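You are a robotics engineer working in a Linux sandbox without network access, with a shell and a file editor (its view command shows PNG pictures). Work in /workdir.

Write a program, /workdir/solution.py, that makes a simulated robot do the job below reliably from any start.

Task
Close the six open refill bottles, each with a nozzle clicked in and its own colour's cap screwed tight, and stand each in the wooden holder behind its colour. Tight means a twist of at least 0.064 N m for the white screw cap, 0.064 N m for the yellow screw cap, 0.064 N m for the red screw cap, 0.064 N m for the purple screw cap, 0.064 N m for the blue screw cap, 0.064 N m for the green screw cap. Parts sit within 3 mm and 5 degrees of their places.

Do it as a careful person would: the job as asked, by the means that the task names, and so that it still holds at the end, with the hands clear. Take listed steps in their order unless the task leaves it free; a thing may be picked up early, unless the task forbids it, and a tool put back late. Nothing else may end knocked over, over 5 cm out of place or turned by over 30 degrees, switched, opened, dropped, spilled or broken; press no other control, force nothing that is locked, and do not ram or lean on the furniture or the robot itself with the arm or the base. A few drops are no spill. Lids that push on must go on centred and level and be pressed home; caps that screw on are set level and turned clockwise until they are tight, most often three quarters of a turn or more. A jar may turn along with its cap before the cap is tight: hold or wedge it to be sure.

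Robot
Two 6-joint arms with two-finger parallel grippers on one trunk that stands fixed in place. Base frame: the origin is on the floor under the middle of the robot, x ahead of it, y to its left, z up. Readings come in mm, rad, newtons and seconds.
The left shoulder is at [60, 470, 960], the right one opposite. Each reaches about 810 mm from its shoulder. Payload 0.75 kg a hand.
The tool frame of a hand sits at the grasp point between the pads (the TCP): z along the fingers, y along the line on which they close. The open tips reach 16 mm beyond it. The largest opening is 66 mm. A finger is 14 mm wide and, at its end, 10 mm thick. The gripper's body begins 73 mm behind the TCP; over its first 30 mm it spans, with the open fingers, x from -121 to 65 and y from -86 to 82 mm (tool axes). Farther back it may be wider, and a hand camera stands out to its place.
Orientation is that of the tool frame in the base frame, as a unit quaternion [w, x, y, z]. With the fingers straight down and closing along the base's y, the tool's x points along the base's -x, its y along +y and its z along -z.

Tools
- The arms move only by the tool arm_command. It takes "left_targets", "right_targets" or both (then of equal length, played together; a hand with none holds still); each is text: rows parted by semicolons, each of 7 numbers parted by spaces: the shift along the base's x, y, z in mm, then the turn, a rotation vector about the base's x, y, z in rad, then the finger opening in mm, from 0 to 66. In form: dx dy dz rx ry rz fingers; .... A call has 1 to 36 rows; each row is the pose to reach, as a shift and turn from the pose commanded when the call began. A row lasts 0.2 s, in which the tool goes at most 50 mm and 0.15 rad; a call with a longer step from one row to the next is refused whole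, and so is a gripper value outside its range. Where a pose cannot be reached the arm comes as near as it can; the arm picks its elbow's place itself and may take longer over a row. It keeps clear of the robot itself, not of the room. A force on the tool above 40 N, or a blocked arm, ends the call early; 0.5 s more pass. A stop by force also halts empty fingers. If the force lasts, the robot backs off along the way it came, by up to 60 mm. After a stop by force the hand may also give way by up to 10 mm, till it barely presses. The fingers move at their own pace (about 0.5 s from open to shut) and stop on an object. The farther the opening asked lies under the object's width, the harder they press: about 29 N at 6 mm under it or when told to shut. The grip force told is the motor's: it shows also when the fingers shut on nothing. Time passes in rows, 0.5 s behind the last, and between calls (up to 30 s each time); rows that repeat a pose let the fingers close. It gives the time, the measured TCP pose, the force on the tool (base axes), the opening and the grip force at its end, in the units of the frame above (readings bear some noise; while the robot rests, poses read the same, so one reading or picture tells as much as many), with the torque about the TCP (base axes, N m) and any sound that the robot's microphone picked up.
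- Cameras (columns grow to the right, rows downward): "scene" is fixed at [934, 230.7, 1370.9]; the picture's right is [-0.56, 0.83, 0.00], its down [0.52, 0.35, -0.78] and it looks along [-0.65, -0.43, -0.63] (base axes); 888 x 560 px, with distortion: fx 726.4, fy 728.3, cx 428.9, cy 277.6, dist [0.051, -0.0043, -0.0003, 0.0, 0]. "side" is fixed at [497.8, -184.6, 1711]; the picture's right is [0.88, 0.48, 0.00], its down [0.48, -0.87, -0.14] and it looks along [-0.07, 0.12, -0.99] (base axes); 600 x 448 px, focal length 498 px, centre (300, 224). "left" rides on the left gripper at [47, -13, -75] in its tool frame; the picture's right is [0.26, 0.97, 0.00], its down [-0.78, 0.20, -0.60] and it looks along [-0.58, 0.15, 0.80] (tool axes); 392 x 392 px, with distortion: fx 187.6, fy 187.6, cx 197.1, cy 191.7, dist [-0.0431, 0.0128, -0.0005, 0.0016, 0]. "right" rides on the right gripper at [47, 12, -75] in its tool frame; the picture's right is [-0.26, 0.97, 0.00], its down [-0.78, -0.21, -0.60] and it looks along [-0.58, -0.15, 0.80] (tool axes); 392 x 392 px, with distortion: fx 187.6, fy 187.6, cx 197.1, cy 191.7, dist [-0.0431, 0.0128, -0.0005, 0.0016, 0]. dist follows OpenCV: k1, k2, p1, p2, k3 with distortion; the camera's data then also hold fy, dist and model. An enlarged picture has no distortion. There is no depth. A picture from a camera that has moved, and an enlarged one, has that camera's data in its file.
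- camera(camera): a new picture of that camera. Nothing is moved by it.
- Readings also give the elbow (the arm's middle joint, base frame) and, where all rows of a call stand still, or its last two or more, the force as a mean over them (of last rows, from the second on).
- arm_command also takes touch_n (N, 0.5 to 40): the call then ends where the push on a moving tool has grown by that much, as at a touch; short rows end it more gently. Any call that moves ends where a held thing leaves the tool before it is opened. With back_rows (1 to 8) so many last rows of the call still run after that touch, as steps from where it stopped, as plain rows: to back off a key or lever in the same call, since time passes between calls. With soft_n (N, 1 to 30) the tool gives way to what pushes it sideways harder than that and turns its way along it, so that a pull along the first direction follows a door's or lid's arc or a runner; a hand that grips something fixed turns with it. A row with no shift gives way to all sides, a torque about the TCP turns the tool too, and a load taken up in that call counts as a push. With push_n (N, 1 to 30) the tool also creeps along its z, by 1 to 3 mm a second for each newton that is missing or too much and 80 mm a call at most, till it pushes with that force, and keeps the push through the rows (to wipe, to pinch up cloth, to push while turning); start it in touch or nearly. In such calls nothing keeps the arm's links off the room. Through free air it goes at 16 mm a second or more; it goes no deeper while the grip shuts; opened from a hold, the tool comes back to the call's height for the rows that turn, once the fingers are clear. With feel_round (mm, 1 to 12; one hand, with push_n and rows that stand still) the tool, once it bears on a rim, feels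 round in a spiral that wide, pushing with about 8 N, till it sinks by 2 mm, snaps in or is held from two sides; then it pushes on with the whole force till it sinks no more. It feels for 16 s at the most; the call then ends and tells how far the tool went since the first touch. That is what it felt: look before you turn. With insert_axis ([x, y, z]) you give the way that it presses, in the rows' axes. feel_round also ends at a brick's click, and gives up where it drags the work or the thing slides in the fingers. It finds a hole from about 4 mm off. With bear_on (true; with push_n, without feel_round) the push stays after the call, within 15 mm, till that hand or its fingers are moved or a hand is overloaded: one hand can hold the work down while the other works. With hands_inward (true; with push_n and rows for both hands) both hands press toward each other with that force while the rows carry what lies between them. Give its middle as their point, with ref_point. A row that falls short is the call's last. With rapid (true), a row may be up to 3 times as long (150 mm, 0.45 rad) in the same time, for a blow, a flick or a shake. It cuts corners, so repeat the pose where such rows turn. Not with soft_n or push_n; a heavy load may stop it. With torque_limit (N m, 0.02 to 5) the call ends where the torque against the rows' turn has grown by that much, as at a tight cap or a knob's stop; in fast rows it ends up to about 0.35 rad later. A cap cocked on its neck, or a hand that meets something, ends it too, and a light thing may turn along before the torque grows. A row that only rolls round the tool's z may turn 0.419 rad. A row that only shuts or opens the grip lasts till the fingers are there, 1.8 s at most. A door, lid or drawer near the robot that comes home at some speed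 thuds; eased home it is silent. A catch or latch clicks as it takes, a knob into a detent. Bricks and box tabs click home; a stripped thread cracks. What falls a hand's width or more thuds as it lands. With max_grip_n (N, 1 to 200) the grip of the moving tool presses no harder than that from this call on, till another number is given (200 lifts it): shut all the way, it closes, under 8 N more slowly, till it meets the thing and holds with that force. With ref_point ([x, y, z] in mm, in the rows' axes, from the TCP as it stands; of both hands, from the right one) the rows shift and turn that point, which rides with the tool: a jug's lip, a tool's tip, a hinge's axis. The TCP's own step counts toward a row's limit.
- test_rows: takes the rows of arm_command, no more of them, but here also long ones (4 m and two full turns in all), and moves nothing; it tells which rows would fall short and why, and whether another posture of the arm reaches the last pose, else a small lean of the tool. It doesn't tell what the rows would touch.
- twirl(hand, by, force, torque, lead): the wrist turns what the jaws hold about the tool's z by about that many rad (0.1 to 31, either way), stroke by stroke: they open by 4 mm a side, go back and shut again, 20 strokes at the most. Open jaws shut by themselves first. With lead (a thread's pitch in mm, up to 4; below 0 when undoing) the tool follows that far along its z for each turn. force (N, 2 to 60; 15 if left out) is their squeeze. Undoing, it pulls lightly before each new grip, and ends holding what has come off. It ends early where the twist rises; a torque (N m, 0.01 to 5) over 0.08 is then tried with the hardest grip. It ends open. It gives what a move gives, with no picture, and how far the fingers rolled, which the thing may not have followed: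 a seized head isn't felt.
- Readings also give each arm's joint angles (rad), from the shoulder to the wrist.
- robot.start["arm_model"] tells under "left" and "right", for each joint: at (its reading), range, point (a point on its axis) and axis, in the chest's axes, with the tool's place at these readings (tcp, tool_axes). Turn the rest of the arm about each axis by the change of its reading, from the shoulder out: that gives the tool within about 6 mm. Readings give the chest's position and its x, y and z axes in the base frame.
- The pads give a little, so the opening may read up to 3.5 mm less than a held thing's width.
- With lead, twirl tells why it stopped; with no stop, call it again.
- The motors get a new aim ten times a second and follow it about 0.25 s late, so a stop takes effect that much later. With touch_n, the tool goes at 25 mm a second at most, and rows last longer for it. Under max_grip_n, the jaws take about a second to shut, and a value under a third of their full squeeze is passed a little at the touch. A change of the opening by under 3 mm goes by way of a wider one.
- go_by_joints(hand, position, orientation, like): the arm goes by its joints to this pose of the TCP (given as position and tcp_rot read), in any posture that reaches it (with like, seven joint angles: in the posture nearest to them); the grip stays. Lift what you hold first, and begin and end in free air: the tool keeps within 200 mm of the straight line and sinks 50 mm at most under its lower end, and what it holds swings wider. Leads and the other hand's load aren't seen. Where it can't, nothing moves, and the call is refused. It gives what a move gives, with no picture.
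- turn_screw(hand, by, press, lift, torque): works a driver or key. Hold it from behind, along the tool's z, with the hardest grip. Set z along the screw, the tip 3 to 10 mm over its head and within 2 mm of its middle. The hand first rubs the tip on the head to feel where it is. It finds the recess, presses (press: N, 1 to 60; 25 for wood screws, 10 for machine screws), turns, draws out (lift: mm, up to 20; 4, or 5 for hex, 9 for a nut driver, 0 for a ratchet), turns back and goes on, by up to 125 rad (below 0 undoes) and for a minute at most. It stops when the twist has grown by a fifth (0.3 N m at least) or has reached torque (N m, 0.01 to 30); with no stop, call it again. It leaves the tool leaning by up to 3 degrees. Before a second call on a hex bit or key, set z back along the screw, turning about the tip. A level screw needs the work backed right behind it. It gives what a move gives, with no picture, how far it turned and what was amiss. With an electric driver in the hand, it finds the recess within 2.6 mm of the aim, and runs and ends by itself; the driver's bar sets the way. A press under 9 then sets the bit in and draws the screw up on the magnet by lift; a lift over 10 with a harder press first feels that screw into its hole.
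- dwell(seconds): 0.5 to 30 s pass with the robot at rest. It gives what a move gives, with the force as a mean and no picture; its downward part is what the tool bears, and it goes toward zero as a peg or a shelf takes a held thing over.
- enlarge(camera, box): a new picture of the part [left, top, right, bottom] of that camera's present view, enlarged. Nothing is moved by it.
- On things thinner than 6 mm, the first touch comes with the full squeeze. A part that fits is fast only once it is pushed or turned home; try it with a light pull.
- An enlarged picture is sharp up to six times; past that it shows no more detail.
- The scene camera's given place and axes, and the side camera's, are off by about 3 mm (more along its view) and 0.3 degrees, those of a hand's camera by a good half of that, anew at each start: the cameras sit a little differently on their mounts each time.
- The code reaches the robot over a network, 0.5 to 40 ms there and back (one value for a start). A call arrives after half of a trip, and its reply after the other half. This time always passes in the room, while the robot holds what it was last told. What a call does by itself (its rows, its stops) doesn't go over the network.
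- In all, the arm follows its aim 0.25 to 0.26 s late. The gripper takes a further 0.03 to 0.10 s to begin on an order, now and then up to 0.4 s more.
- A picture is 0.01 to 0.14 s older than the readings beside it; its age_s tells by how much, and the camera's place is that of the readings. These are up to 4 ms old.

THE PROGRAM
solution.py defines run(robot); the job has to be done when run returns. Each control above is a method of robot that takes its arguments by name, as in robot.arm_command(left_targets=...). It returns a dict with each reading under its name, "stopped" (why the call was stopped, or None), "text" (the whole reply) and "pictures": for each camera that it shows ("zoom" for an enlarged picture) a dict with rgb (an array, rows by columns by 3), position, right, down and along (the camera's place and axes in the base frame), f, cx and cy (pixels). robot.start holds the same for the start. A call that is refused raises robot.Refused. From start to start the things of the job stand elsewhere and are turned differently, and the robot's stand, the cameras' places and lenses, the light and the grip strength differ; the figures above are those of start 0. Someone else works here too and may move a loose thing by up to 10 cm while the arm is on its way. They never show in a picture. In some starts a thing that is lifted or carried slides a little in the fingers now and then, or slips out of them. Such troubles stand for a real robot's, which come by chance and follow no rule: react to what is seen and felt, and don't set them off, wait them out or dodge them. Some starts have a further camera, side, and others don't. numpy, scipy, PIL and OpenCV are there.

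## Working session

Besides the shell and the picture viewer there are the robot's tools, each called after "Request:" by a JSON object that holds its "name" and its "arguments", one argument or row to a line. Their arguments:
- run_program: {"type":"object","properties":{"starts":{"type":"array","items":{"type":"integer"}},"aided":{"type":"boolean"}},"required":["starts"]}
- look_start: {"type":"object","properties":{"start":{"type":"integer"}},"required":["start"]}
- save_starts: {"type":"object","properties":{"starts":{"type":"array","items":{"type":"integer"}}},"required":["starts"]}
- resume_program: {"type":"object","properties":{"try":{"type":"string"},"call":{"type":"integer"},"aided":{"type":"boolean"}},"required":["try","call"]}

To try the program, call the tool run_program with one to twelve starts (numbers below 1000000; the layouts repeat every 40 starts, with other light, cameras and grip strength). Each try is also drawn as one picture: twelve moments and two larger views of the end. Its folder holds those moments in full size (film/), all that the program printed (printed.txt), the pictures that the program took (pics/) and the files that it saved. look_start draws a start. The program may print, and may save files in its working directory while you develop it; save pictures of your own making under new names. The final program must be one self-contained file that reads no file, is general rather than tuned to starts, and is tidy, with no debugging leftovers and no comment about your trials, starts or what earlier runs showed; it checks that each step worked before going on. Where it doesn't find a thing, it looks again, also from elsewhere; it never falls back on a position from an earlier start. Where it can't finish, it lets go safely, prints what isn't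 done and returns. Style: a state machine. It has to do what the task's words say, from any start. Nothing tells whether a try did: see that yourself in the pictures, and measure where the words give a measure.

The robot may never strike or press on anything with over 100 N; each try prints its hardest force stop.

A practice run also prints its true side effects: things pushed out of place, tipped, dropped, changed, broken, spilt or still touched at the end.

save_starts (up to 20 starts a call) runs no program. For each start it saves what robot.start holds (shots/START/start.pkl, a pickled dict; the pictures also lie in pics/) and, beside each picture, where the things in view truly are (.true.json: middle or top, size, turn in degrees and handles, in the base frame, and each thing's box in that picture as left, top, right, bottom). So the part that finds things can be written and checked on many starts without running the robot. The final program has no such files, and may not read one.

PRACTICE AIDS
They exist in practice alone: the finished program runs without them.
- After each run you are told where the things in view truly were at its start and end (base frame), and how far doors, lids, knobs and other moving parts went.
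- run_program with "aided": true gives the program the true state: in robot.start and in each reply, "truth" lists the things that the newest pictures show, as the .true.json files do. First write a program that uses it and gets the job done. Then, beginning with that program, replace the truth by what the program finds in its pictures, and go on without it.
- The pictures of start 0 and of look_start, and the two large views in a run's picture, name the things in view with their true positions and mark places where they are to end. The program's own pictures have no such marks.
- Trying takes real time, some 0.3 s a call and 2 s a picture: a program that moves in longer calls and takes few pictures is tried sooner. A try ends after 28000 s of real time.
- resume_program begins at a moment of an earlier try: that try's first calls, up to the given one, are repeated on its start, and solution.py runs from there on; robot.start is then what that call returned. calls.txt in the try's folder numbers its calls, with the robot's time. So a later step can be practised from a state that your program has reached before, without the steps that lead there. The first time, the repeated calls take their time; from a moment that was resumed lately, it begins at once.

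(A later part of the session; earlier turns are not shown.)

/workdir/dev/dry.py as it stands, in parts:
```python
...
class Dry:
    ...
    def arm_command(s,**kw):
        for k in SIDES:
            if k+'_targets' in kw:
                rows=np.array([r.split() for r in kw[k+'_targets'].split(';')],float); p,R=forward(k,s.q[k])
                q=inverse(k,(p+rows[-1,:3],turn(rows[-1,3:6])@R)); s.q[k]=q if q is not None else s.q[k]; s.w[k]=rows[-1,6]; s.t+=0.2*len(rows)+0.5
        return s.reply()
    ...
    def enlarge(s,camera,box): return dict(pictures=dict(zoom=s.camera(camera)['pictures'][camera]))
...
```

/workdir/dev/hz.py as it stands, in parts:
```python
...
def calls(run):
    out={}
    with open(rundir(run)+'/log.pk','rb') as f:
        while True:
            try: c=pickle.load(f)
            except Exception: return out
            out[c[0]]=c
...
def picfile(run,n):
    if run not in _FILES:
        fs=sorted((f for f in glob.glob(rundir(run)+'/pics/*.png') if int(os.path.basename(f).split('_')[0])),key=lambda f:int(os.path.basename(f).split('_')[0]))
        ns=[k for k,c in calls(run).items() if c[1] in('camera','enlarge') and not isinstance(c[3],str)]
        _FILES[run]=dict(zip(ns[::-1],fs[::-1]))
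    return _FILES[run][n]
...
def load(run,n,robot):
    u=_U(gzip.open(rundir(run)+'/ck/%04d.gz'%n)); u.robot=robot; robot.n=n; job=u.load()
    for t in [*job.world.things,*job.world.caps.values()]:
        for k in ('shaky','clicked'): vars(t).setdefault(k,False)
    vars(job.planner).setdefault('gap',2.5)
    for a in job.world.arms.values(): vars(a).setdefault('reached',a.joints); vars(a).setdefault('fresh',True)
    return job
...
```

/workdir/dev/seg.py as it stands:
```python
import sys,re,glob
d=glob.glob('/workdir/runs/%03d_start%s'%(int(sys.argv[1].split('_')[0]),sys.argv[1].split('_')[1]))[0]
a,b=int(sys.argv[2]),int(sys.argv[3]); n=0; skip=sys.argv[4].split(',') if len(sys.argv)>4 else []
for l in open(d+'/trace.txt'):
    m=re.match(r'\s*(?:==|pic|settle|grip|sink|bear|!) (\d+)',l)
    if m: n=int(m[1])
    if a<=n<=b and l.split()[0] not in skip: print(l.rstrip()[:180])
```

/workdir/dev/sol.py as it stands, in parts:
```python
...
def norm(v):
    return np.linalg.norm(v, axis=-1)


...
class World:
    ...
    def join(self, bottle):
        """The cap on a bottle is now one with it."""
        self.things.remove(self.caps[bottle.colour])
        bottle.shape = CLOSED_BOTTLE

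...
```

View /workdir/view/a.jpg

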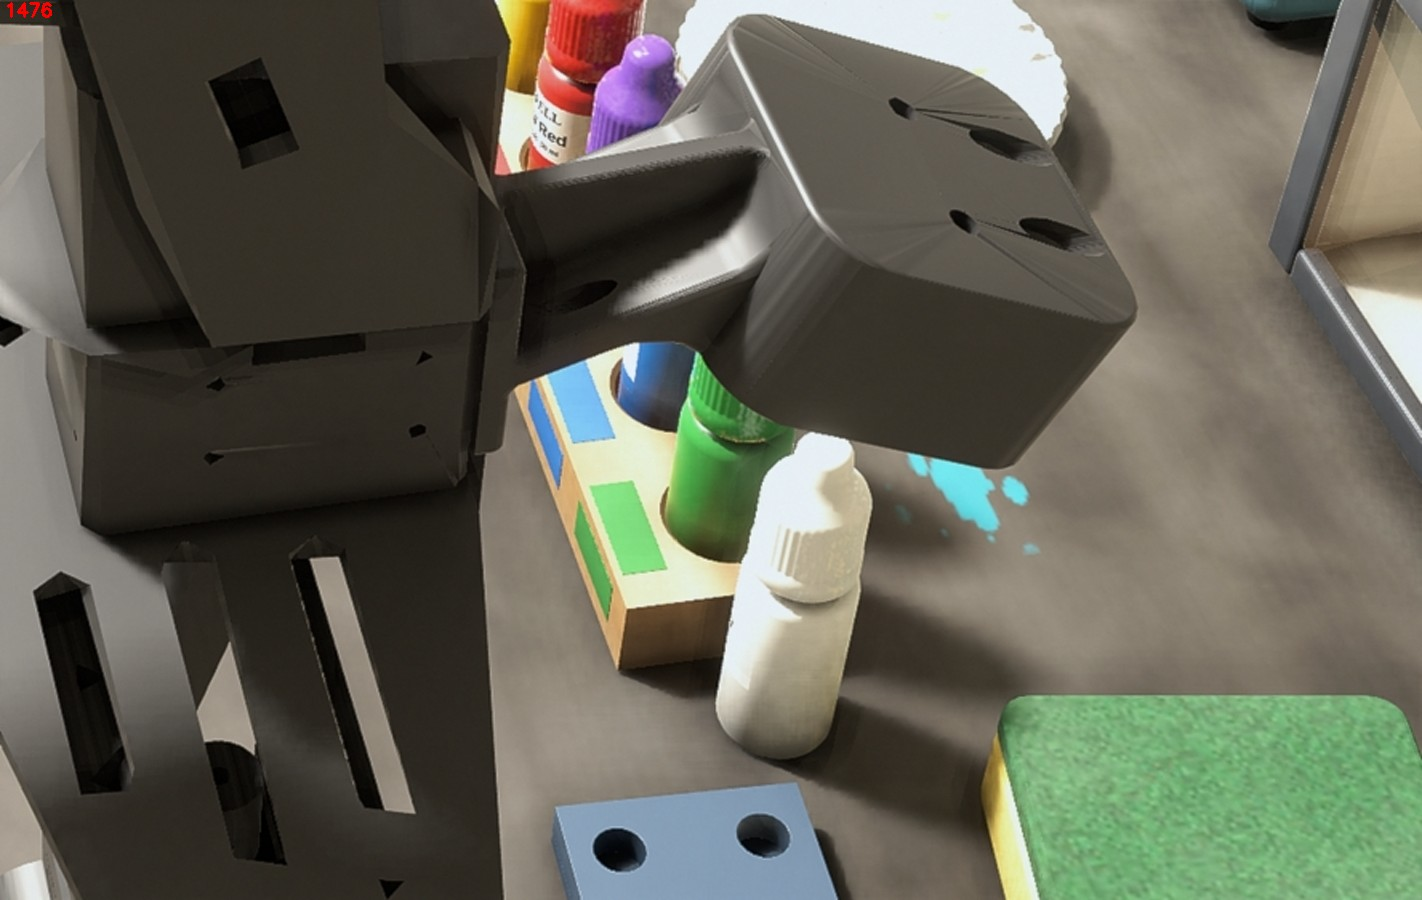

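```bash
cd /workdir/dev;  python3 hz.py 040_143 9 11 18 26 31 39 | tail -3; ls ../shots | wc -l; python3 - <<'E'
import pickle,glob,numpy as np
for d in sorted(glob.glob('/workdir/shots/*/start.pkl'),key=lambda s:int(s.split('/')[-2])):
    s=pickle.load(open(d,'rb')); print(d.split('/')[-2],np.round(s['pictures']['scene']['position']).astype(int),end='; ')
E
```

```text
40
0 [ 934  231 1371]; 1 [ 724  278 1542]; 2 [-345 -457 1320]; 3 [ 765 -352 1542]; 4 [ 892  351 1348]; 5 [ 758  379 1439]; 6 [ 784  396 1430]; 7 [ 623  254 1548]; 8 [ 744  274 1552]; 9 [ 734 -512 1498]; 10 [ 589 -571 1494]; 11 [ 768  275 1706]; 12 [ 757 -473 1491]; 13 [ 948  -82 1524]; 14 [ 760    9 1561]; 15 [ 940  271 1476]; 16 [ 834  369 1826]; 17 [ 679  139 1550]; 18 [ 801 -735 1617]; 19 [ 766 -325 1507]; 20 [ 760  300 1507]; 21 [-121 -806 1978]; 22 [ 844 -605 1313]; 23 [  40 -752 1331]; 24 [ 797  267 1569]; 25 [ 265 -748 1376]; 26 [-218 -462 1335]; 27 [ 711  567 1474]; 28 [ 864   48 1460]; 29 [ 836 -239 1546]; 30 [ 839  420 1439]; 31 [ 969 -641 1549]; 32 [ 868 -539 1835]; 33 [ 889  -29 1520]; 34 [ 925   61 1437]; 35 [ 460  602 1384]; 36 [-185 -362 1464]; 37 [-308 -456 1345]; 38 [ 319 -788 1394]; 39 [ 772  326 1408]; 
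```

View /workdir/view/a.jpg

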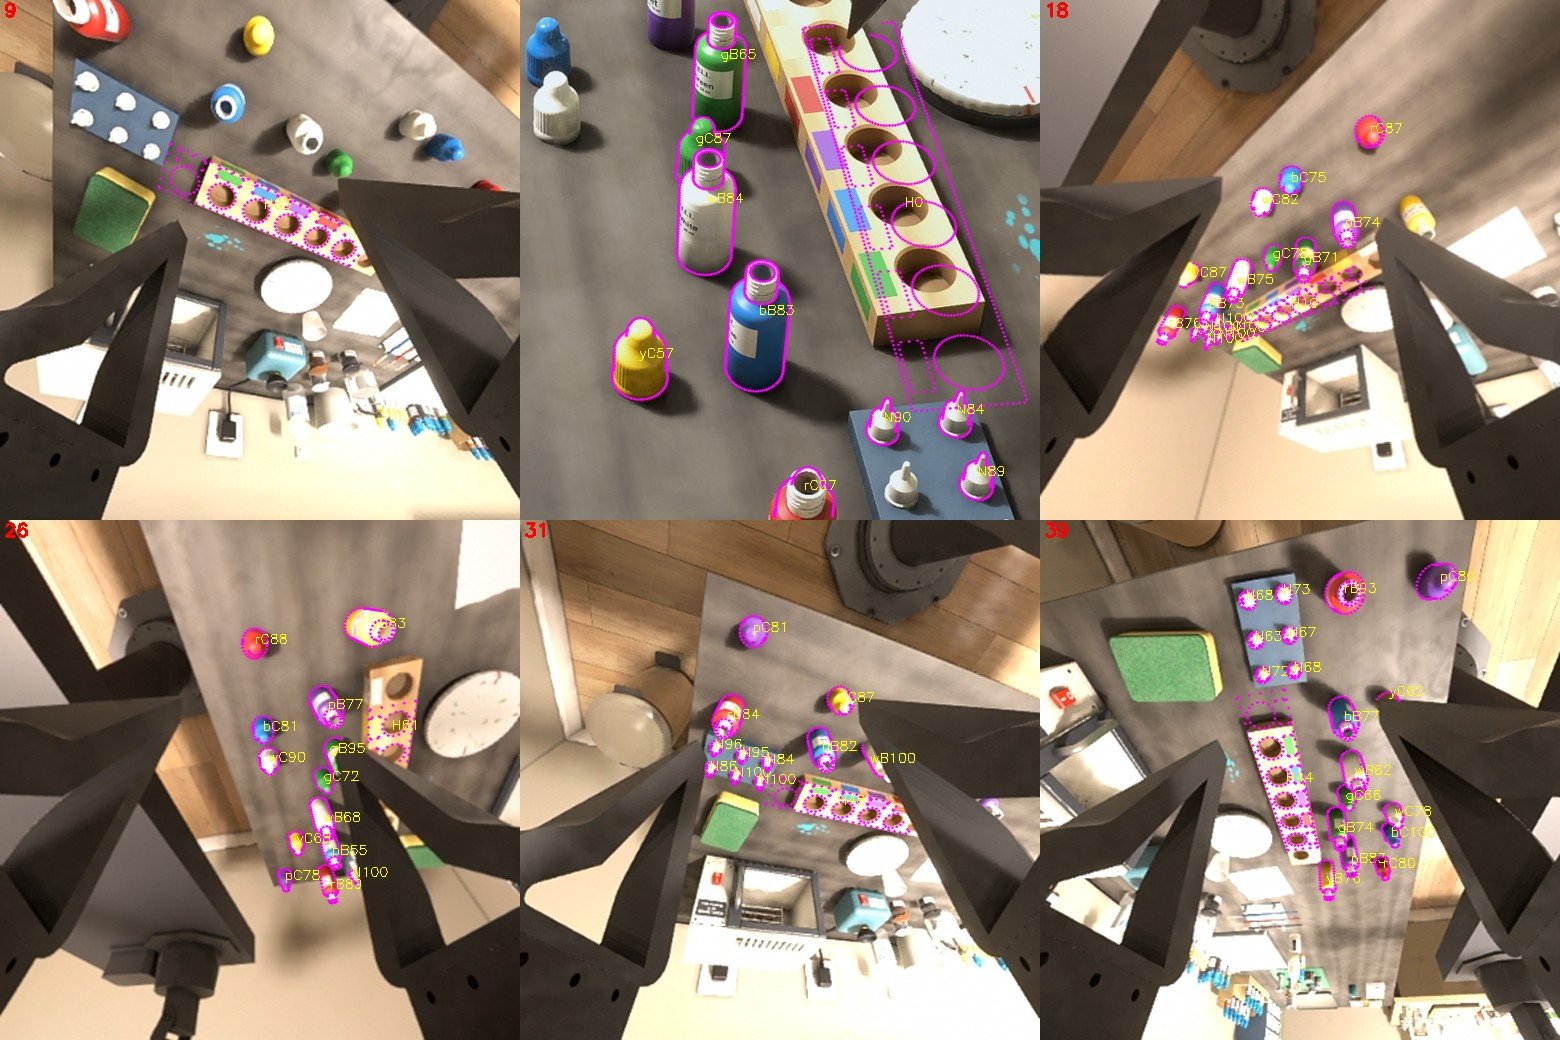

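```bash
cd /workdir/dev; cat > /tmp/cast.py <<'E'
import sys; sys.path.insert(0,'/workdir/dev')
from hz import *
def cast(rgb):
    top = rgb.max(2); grey = rgb[(rgb.min(2) > 0.62 * top) & (top > 40) & (top < 200)]
    return np.median(grey / grey.mean(1, keepdims=True), 0) if len(grey)>100 else np.ones(3)*np.nan
for run in ('040_146','040_135','040_147','040_142','040_133','040_139'):
    c=calls(run); out=collections.defaultdict(list)
    for n in list(c)[:500]:
        k=c[n]
        if k[1] in('camera','enlarge'):
            im=cv2.imread(picfile(run,n))[::3,::3,::-1].astype(np.float32); x=cast(im); out[k[2]['camera'],k[1]].append(x[0]/x[2])
    print(run,*['%s/%s %s'%(k[0],k[1][0],np.nanpercentile(v,[0,10,50,90,100])) for k,v in sorted(out.items())],sep='\n   ')
E
python3 /tmp/cast.py
```

```text
040_146
   left/c [1.31 1.31 1.32 1.33 1.34]
   left/e [1.31 1.31 1.33 1.35 1.36]
   right/c [1.37 1.4  1.41 1.45 1.47]
   right/e [0.94 0.96 1.35 1.41 1.46]
   scene/c [1.37 1.37 1.37 1.37 1.37]
   scene/e [1.4  1.42 1.43 1.45 1.45]
040_135
   left/c [1.17 1.17 1.18 1.19 1.19]
   left/e [1.14 1.15 1.17 1.18 1.19]
   right/c [1.12 1.14 1.16 1.19 1.19]
   right/e [0.79 1.08 1.16 1.24 1.28]
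   scene/c [1.19 1.19 1.19 1.19 1.19]
   scene/e [1.04 1.19 1.2  1.27 1.29]
040_147
   left/c [1.11 1.11 1.12 1.15 1.15]
   left/e [1.07 1.07 1.08 1.13 1.13]
   right/c [1.21 1.23 1.26 1.28 1.34]
   right/e [0.85 1.16 1.23 1.26 1.28]
   scene/c [1.11 1.11 1.11 1.11 1.11]
   scene/e [1.13 1.15 1.19 1.2  1.21]
040_142
   left/c [1.17 1.18 1.19 1.2  1.2 ]
   left/e [1.14 1.14 1.15 1.19 1.19]
   right/c [1.29 1.29 1.31 1.33 1.36]
   right/e [0.94 1.23 1.29 1.3  1.36]
   scene/c [1.14 1.14 1.14 1.14 1.14]
   scene/e [1.12 1.15 1.18 1.25 1.3 ]
040_133
   left/c [1.16 1.17 1.19 1.22 1.23]
   left/e [1.15 1.16 1.18 1.23 1.25]
   right/c [1.16 1.17 1.2  1.23 1.27]
   right/e [0.88 1.1  1.16 1.21 1.33]
   scene/c [1. 1. 1. 1. 1.]
   scene/e [0.9  0.91 0.94 0.97 1.03]
040_139
   left/c [1.16 1.17 1.19 1.2  1.2 ]
   left/e [1.16 1.16 1.17 1.19 1.2 ]
   right/c [1.16 1.16 1.19 1.21 1.26]
   right/e [0.84 1.11 1.15 1.2  1.29]
   scene/c [1.18 1.18 1.18 1.18 1.18]
   scene/e [1.16 1.16 1.2  1.22 1.22]
```

```bash
cd /workdir && sed -n '118,123p' runs/040_start135/calls.txt | cut -c1-150; cat > dev/x41.py <<'E'
from hz import *
def run(robot):
    c=calls('040_135')
    def show(tag):
        r=robot.enlarge(camera='scene',box=BOX)
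        print(tag,[(x['centre'],x['tilt']) for x in r['truth'] if 'nozzle' in x['name']])
    BOX=c[114][2]['box']
    show('before')
    rows=c[121][2]['right_targets'].split(';')
    r=robot.arm_command(right_targets=rows[0]); print(r['right_position'],r['right_force']); show('row1')
    d=np.array([x.split() for x in rows],float); d[:,:6]-=d[0,:6]
    r=robot.arm_command(right_targets=';'.join(' '.join('%.5f'%v for v in x) for x in d[1:])); print(r['right_position'],r['right_force']); show('all')
E
cat > solution.py <<'E'
import sys; sys.path.insert(0,'/workdir/dev')
from x41 import run
E
```

```text
118 158.2 s enlarge
119 159.2 s arm_command
120 160.1 s arm_command
121 161.7 s arm_command
122 161.8 s enlarge
123 163.2 s arm_command
```

Request:
{"name": "resume_program", "arguments": {
  "try": "040_start135",
  "call": 120,
  "aided": true
}}

```text
start 135: the program ran to its end; ended at 162 s after 5 calls; force stops 0; side effects: rb red nozzle is still touched; picture: runs/041_start135/film.png
truly, at the start (base frame, mm): wooden bottle holder middle [571.0, -14.0, 762.0], turned -93.0 degrees; white refill bottle middle [475.0, -116.0, 785.0], turned 133.0 degrees; yellow refill bottle middle [484.0, 64.0, 785.0], turned 155.0 degrees; red refill bottle middle [483.0, -253.0, 785.0], turned -84.0 degrees; purple refill bottle middle [504.0, 10.0, 785.0], turned -85.0 degrees; blue refill bottle middle [467.0, -205.0, 785.0], turned -94.0 degrees; green refill bottle middle [482.0, -52.0, 785.0], turned -78.0 degrees; dropper nozzle middle [550.0, -219.0, 770.0], turned -91.0 degrees; white screw cap middle [445.0, 8.0, 770.0], turned -135.0 degrees; dropper nozzle middle [549.0, -253.0, 770.0], turned -91.0 degrees; yellow screw cap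 middle [414.0, -214.0, 770.0], turned -47.0 degrees; dropper nozzle middle [548.0, -287.0, 770.0], turned -91.0 degrees; red screw cap middle [505.0, 144.0, 770.0], turned -105.0 degrees; dropper nozzle middle [584.0, -220.0, 770.0], turned -91.0 degrees; purple screw cap middle [431.0, -294.0, 770.0], turned -74.0 degrees; dropper nozzle middle [583.0, -254.0, 770.0], turned -91.0 degrees
truly, at the end (base frame, mm): wooden bottle holder middle [571.0, -14.0, 762.0], turned -93.0 degrees; white refill bottle middle [475.0, -116.0, 785.0], turned 133.0 degrees; yellow refill bottle middle [484.0, 64.0, 785.0], turned 155.0 degrees; red refill bottle middle [483.0, -253.0, 785.0], turned -84.0 degrees; purple refill bottle middle [504.0, 11.0, 785.0], turned -85.0 degrees; blue refill bottle middle [467.0, -205.0, 785.0], turned -94.0 degrees; green refill bottle middle [482.0, -52.0, 785.0], turned -78.0 degrees; dropper nozzle middle [547.0, -219.0, 770.0], turned -93.0 degrees; white screw cap middle [445.0, 8.0, 770.0], turned -135.0 degrees; dropper nozzle middle [484.0, -253.0, 828.0], turned -104.0 degrees; yellow screw cap middle [414.0, -214.0, 770.0], turned -47.0 degrees; dropper nozzle middle [546.0, -288.0, 878.0], turned -86.0 degrees; red screw cap middle [505.0, 144.0, 770.0], turned -105.0 degrees; dropper nozzle middle [580.0, -221.0, 770.0], turned -92.0 degrees; purple screw cap middle [431.0, -294.0, 770.0], turned -74.0 degrees; dropper nozzle middle [504.0, 11.0, 830.0], turned -102.0 degrees
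before [([547.0, -219.0, 770.0], 0), ([484.0, -253.0, 828.0], 2), ([545.0, -287.0, 771.0], 2), ([581.0, -220.0, 770.0], 0), ([504.0, 11.0, 830.0], 1)]
[544.7, -297.6, 788.6] [1.3, -0.2, -2.7]
row1 [([547.0, -219.0, 770.0], 0), ([484.0, -253.0, 828.0], 2), ([544.0, -288.0, 776.0], 1), ([580.0, -221.0, 770.0], 0), ([504.0, 11.0, 830.0], 1)]
[545.8, -297.7, 891.1] [-0.1, 0.2, -1.9]
all [([547.0, -219.0, 770.0], 0), ([484.0, -253.0, 828.0], 2), ([546.0, -288.0, 878.0], 2), ([580.0, -221.0, 770.0], 0), ([504.0, 11.0, 830.0], 1)]
```

```bash
cd /workdir && cat > dev/x41.py <<'E'
from hz import *
def run(robot):
    c=calls('040_135')
    def show(tag):
        r=robot.enlarge(camera='scene',box=BOX)
        print(tag,[(x['centre'],x['tilt']) for x in r['truth'] if 'nozzle' in x['name']])
    BOX=c[114][2]['box']
    r=robot.arm_command(**c[121][2]); print(r['right_position'],r['right_force']); show('all')
E
```

```text
(no output)
```

Request:
{"name": "resume_program", "arguments": {
  "try": "040_start135",
  "call": 120,
  "aided": true
}}

```text
start 135: the program ran to its end; ended at 161 s after 2 calls; force stops 0; side effects: rb red nozzle is still touched; picture: runs/042_start135/film.png
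truly, at the start (base frame, mm): wooden bottle holder middle [571.0, -14.0, 762.0], turned -93.0 degrees; white refill bottle middle [475.0, -116.0, 785.0], turned 133.0 degrees; yellow refill bottle middle [484.0, 64.0, 785.0], turned 155.0 degrees; red refill bottle middle [483.0, -253.0, 785.0], turned -84.0 degrees; purple refill bottle middle [504.0, 10.0, 785.0], turned -85.0 degrees; blue refill bottle middle [467.0, -205.0, 785.0], turned -94.0 degrees; green refill bottle middle [482.0, -52.0, 785.0], turned -78.0 degrees; dropper nozzle middle [550.0, -219.0, 770.0], turned -91.0 degrees; white screw cap middle [445.0, 8.0, 770.0], turned -135.0 degrees; dropper nozzle middle [549.0, -253.0, 770.0], turned -91.0 degrees; yellow screw cap middle [414.0, -214.0, 770.0], turned -47.0 degrees; dropper nozzle middle [548.0, -287.0, 770.0], turned -91.0 degrees; red screw cap middle [505.0, 144.0, 770.0], turned -105.0 degrees; dropper nozzle middle [584.0, -220.0, 770.0], turned -91.0 degrees; purple screw cap middle [431.0, -294.0, 770.0], turned -74.0 degrees; dropper nozzle middle [583.0, -254.0, 770.0], turned -91.0 degrees
truly, at the end (base frame, mm): wooden bottle holder middle [571.0, -14.0, 762.0], turned -93.0 degrees; white refill bottle middle [475.0, -116.0, 785.0], turned 133.0 degrees; yellow refill bottle middle [484.0, 64.0, 785.0], turned 155.0 degrees; red refill bottle middle [483.0, -253.0, 785.0], turned -84.0 degrees; purple refill bottle middle [504.0, 11.0, 785.0], turned -85.0 degrees; blue refill bottle middle [467.0, -205.0, 785.0], turned -94.0 degrees; green refill bottle middle [482.0, -52.0, 785.0], turned -78.0 degrees; dropper nozzle middle [547.0, -219.0, 770.0], turned -93.0 degrees; white screw cap middle [445.0, 8.0,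 770.0], turned -135.0 degrees; dropper nozzle middle [484.0, -253.0, 828.0], turned -104.0 degrees; yellow screw cap middle [414.0, -214.0, 770.0], turned -47.0 degrees; dropper nozzle middle [545.0, -288.0, 875.0], turned -86.0 degrees; red screw cap middle [505.0, 144.0, 770.0], turned -105.0 degrees; dropper nozzle middle [580.0, -220.0, 770.0], turned -92.0 degrees; purple screw cap middle [431.0, -294.0, 770.0], turned -74.0 degrees; dropper nozzle middle [504.0, 11.0, 830.0], turned -102.0 degrees
[544.9, -297.3, 888.4] [-0.3, -0.4, -2.6]
all [([547.0, -219.0, 770.0], 0), ([484.0, -253.0, 828.0], 2), ([545.0, -288.0, 875.0], 2), ([580.0, -220.0, 770.0], 0), ([504.0, 11.0, 830.0], 1)]
```

```bash
cd /workdir && cat dev/dabs.py | head -30; python3 dev/dabs.py 040 | cut -c1-220 | tail -30
```

```text
import sys,glob,re,collections
tot=collections.defaultdict(list)
for d in sorted(glob.glob('/workdir/runs/%s_*'%sys.argv[1])):
    cur=None; out=collections.defaultdict(list)
    for l in open(d+'/trace.txt'):
        m=re.match(r'  put (?:\w+ )?(\w+) to (\S+)',l)
        if m: cur=m[1]+('' if m[2]!='None' else '-bench'); out[cur].append(0); first=None
        m=re.match(r'   sink \d+ (\S+)',l)
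        if m and cur:
            first=first or m[1]
            out[cur][-1]+=m[1]==first
    print(d[-8:],' '.join('%s %s'%(k,''.join(str(min(x,9)) for x in v)) for k,v in sorted(out.items())))
start133 bottle 111111 bottle-bench 1111 cap 411536 nozzle 111111
start134 bottle 122232 cap 111145 nozzle 111111
start135 nozzle 111
start137 bottle 111211 cap 253214 nozzle 111111
start139 bottle 211211 bottle-bench 111 cap 352511 nozzle 111111 nozzle-bench 1
start140 bottle 111211 bottle-bench 1 cap 262331 nozzle 111111
start142 bottle 111111 bottle-bench 1 cap 9311121 nozzle 111111
start143 bottle 12201011112111 bottle-bench 11 cap 0922362 cap-bench 1 nozzle 111111
start144 bottle 112111 bottle-bench 11 cap 241351 nozzle 111111
start146 nozzle 11011
start147 bottle 111112 bottle-bench 1 cap 121400134 nozzle 11110011
start148 bottle 121111 cap 211312 nozzle 111111
```

```bash
cd /workdir && python3 dev/seg.py 040_142 275 420 bear,settle | cut -c1-170 | grep -v "^  arm\|world" | awk '/sink/{n++; if(n>14 && n<36) next} {print}' | head -75
```

```text
    pic 278 right f339 yB83 rC66 wC70~
    pic 278 scene f3561 yB95 rC66 bC68~ wC49
   peer yB:[4.2 1.1 -0.3]t0/0 local [-13.21  -0.2   70.55] [15.4   0.01]
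   sink 280 2.5 True [-0.45  0.32 -0.62] f [-2.3 -4.5  2.9]
   sink 281 -4.0 False [ 0.71  1.51 -0.43] f [-3.5 -3.1  9.3]
   grip 285 34.0 w 33.7 0.1
    pic 288 right f415 yB64 rC67 wC59~
    pic 288 scene f3598 yB89 rC61 bC57~ wC51
   peer yB:[4.0 1.9 -0.0]t0/0
== 288 plan_cap ('yellow', 'cap') t=370 real=931 cpu=116
== 288 take ('yellow', 'cap') t=370 real=932 cpu=116
  take yellow cap right at [ 364. -227.  750.] tilt 8 q [ 0.68  0.44  2.05 -0.05  0.52 -2.77] cost 0.3
    pic 291 right f188 rB91 gB70~ bB81 rC75 yC74 gC60 bC91 pC58~ wC62
    pic 293 scene f2370 rB72 gB65 bB60 pB0~ wB81 rC76 yC70 gC73 bC68 pC64 wC74
    pic 295 right f495 yC86 gC60~
   peer yC:[4.8 1.4 -0.1]t0/0
    pic 297 right f398 yC77 gC45~
   peer yC:[4.8 1.4 -0.1]t0/0
   grip 299 0 w 24.3 20.2
== 299 deliver ('yellow', 'cap') t=381 real=956 cpu=119
  put yellow cap to yellow bottle [366.  19. 812.]
    pic 301 right f373 yC72 gC75 bC86 pC80~
    pic 303 right f188 yB69 gB100~ pB27~ rC84 yC81 bC84 wC94
    pic 305 scene f1974 yB82 gB53 pB75 rC82 yC62~ gC76 bC78 wC67
    pic 311 right f365 yB82~ rC90 yC61 wC69
    pic 311 scene f3471 yB85 rC70 yC36~ wC54
    pic 311 scene f3471 yB85 rC70 yC54~ wC54
   peer yC:[4.5 2.0 -1.0]t1/1 yB:[4.0 1.9 -0.0]t0/0 local [ 1.67 -0.12 19.1 ] [9.23 0.19]
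    pic 316 right f326 yB88~ rC75 yC70 wC82~
    pic 316 scene f3524 yB91 rC66 yC58~ wC55
   peer yC:[4.0 2.0 -0.4]t1/0 yB:[4.0 1.9 0.0]t0/0 local [ 1.82 -0.09 18.92] [9.1  0.14]
   sink 323 7.0 False [0.65 1.51 9.45] f [-2.2 -3.1  6. ]
   sink 326 7.0 False [0.32 1.35 9.28] f [-2.1 -2.6  8.7]
   sink 329 7.0 False [1.27 1.07 8.19] f [-0.5  1.2  8.1]
   sink 332 7.0 False [0.62 1.34 9.12] f [ 0.1 -0.8  7.7]
    pic 335 right f323 yB86~ rC79 yC81 wC78~
    pic 335 scene f3524 yB91 rC65 yC64~ wC55
   peer yC:[3.9 1.5 0.1]t1/1 yB:[4.9 1.8 0.0]t0/0 local [ 2.09 -0.03 18.72] [ 8.81 -0.1 ]
   sink 338 7.0 False [0.98 1.43 8.29] f [-0.8  0.   7.7]
   sink 340 7.0 False [1.52 2.23 9.55] f [-0.5 -2.1  7.6]
   sink 344 7.0 False [ 2.07  1.88 10.11] f [-1.2 -2.3  6.2]
   sink 347 7.0 False [1.03 1.43 9.47] f [-1.  -0.6 10.5]
    pic 350 right f322 yB87~ rC87 yC83 wC63~
    pic 350 scene f3506 yB88 rC69 yC70~ bC73~ wC52
   peer yC:[4.8 2.0 -0.8]t1/1 yB:[4.7 1.5 0.0]t0/0 local [ 2.07 -0.06 18.85] [ 8.72 -0.04]
   sink 354 7.0 False [0.33 0.71 7.93] f [-1.5 -3.3  7.8]
   sink 356 7.0 False [1.58 1.74 9.79] f [-0.5  0.5 10. ]
   sink 358 7.0 False [1.09 1.17 9.45] f [-1.7 -3.2  7.8]
   sink 360 7.0 False [1.82 3.51 9.83] f [ 0.3  0.5 11.7]
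    pic 363 right f322 yB95~ rC70 yC80 wC83~
    pic 363 scene f3505 yB91 rC70 yC63~ bC0~ wC55
   peer yC:[4.4 1.7 -0.6]t0/0 yB:[4.8 1.1 0.0]t0/0 local [ 2.07 -0.03 18.69] [ 9.01 -0.09]
    pic 380 right f325 yB89~ rC87 yC86 wC74~
    pic 380 scene f3505 yB91 rC65 yC67~ bC0~ wC56
   peer yC:[4.5 1.7 -0.0]t1/0 yB:[4.8 2.1 0.0]t0/0 local [ 2.15  0.04 18.51] [ 8.89 -0.21]
PRINT Trouble: the yellow cap does not go in.
== 395 recover ('yellow', 'cap') t=483 real=1202 cpu=129
== 396 deliver ('yellow', 'cap') t=484 real=1204 cpu=129
  put yellow cap to yellow bottle [366.  19. 812.]
    pic 397 right f367 yB68~ rC88 yC83 wC89~
    pic 399 right f188 yB64 gB95~ pB44~ rC80 yC81 bC74 wC94
    pic 401 scene f1971 yB82 gB59 pB81 rC84 yC72~ gC78 bC77 wC66
    pic 404 right f363 yB76~ rC78 yC74 wC71
    pic 404 scene f3471 yB88 rC74 yC32~ wC54
    pic 404 scene f3471 yB88 rC74 yC69~ wC54
   peer yC:[3.3 1.2 -1.0]t1/0 yB:[4.7 2.0 0.0]t0/0 local [ 1.93 -0.01 19.  ] [ 9.31 -0.06]
    pic 407 right f326 yB95~ rC87 yC71 wC88~
    pic 407 scene f3524 yB91 rC68 yC51~ wC56
   peer yC:[4.7 1.4 -0.2]t1/0 yB:[4.6 2.0 0.0]t0/0 local [ 1.89  0.   18.9 ] [ 9.34 -0.1 ]
   grip 418 44.0 w 44.3 0.0
```

```bash
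cd /workdir && cat > dev/drift.py <<'E'
import sys,glob,re,numpy as np
np.set_printoptions(precision=2,suppress=True,linewidth=200)
rows=[]
for d in sorted(glob.glob('/workdir/runs/%s_*'%sys.argv[1])):
    cur=None
    for l in open(d+'/trace.txt'):
        m=re.match(r'  put (?:\w+ )?(\w+) to (\S+)',l)
        if m: cur=m[1] if m[2]!='None' else None; k=0; seq=[]; 
        m=re.match(r'   settle \d+ \[(.*?)\]',l)
        if m: st=np.array(m[1].split(),float)
        m=re.match(r'   sink \d+ 7.0 (\w+) \[(.*?)\] f \[(.*?)\]',l)
        if m and cur=='cap':
            off=np.array([np.cos(2.4*k),np.sin(2.4*k)])*0.05*k
            e=np.array(m[2].split(),float); f=np.array(m[3].split(),float)
            rows.append((k,m[1]=='True',*st,*(e[:2]-off),e[2],*f,*off)); k+=1
R=np.array(rows,float); ok=R[:,1]>0
print(len(R),ok.sum())
for name,m in (('ok',ok),('fail',~ok)):
    print(name,'start',R[m,2:5].mean(0),R[m,2:5].std(0),'end',R[m,5:8].mean(0),R[m,5:8].std(0),'f',R[m,8:11].mean(0),'|start|',np.linalg.norm(R[m,2:4],axis=1).mean(),'|end|',np.linalg.norm(R[m,5:7],axis=1).mean())
i=np.where((R[1:,0]>0)&~ok[1:])[0]
print('corr of consecutive failed ends',[np.corrcoef(R[i,c],R[i+1,c])[0,1] for c in (5,6)])
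for k in range(8): print(k,(R[:,0]==k).sum(),ok[R[:,0]==k].mean())
print(np.histogram(R[~ok,7],bins=np.arange(7,14,0.5)))
E
python3 dev/drift.py 040; python3 dev/drift.py 036
```

```text
182 63
ok start [-0.01 -0.06  0.02] [0.42 0.36 0.79] end [ 0.13 -0.04  3.43] [0.67 0.71 1.43] f [-0.04 -0.    1.42] |start| 0.5158219648377405 |end| 0.8543157769806096
fail start [-0.03 -0.1  -0.11] [0.43 0.46 0.83] end [1.44 1.02 8.9 ] [0.87 1.3  0.86] f [-1.16 -0.93  8.54] |start| 0.5747037821897719 |end| 2.149921250814934
corr of consecutive failed ends [np.float64(0.015981009974599853), np.float64(0.6388694880531808)]
0 61 0.3770491803278688
1 40 0.35
2 27 0.37037037037037035
3 17 0.35294117647058826
4 11 0.5454545454545454
5 5 0.6
6 2 0.0
7 2 0.0
(array([ 4, 21, 20, 12, 31, 18, 12,  1,  0,  0,  0,  0,  0]), array([ 7. ,  7.5,  8. ,  8.5,  9. ,  9.5, 10. , 10.5, 11. , 11.5, 12. , 12.5, 13. , 13.5]))
307 68
ok start [ 0.01  0.01 -0.  ] [0.4  0.37 0.73] end [-0.02 -0.12  2.98] [0.72 0.71 1.56] f [-0.19 -0.17  1.08] |start| 0.5045119445546483 |end| 0.8565915127765622
fail start [ 0.   -0.01 -0.06] [0.43 0.46 0.78] end [2.05 1.44 9.34] [1.07 1.02 1.09] f [-1.24 -1.    9.5 ] |start| 0.5830970547383696 |end| 2.6896204257264915
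corr of consecutive failed ends [np.float64(0.3786607420508454), np.float64(0.39533042034779475)]
0 72 0.3333333333333333
1 48 0.22916666666666666
2 37 0.24324324324324326
3 28 0.21428571428571427
4 22 0.22727272727272727
5 17 0.11764705882352941
6 15 0.3333333333333333
7 10 0.2
(array([ 8, 20, 22, 38, 65, 34,  4, 15, 32,  1,  0,  0,  0]), array([ 7. ,  7.5,  8. ,  8.5,  9. ,  9.5, 10. , 10.5, 11. , 11.5, 12. , 12.5, 13. , 13.5]))
```

```bash
cd /workdir; ls; wc -l src/*.py; cat solution.py; cat dev/build.py; cat dev/ed.py
```

```text
dev
pics
runs
shots
solution.py
src
start0
view
   181 src/p1_geometry.py
   150 src/p2_shapes.py
   158 src/p3_belief.py
   223 src/p3c_views.py
   186 src/p4_arm.py
   215 src/p5_sight.py
   216 src/p6_find.py
   334 src/p7_plan.py
   336 src/p8_hands.py
   325 src/p9_job.py
  2324 total
import sys; sys.path.insert(0,'/workdir/dev')
from x41 import run
import glob
s=''.join(open(f).read() for f in sorted(glob.glob('/workdir/src/p*.py')))
open('/workdir/dev/sol.py','w').write(s.rstrip('\n')+'\n')
import glob
def sub(old,new,count=1):
    hits=[f for f in sorted(glob.glob('/workdir/src/p*.py')) if old in open(f).read()]
    assert len(hits)==1,(hits,old)
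    s=open(hits[0]).read(); assert count==0 or s.count(old)==count,(s.count(old),old); open(hits[0],'w').write(s.replace(old,new))
def between(a,b,new):
    hits=[f for f in sorted(glob.glob('/workdir/src/p*.py')) if a in open(f).read()]
    assert len(hits)==1,(hits,a)
    s=open(hits[0]).read(); i=s.index(a); j=s.index(b,i+1) if b else len(s); open(hits[0],'w').write(s[:i]+new+s[j:])
def build(): exec(open('/workdir/dev/build.py').read())
```

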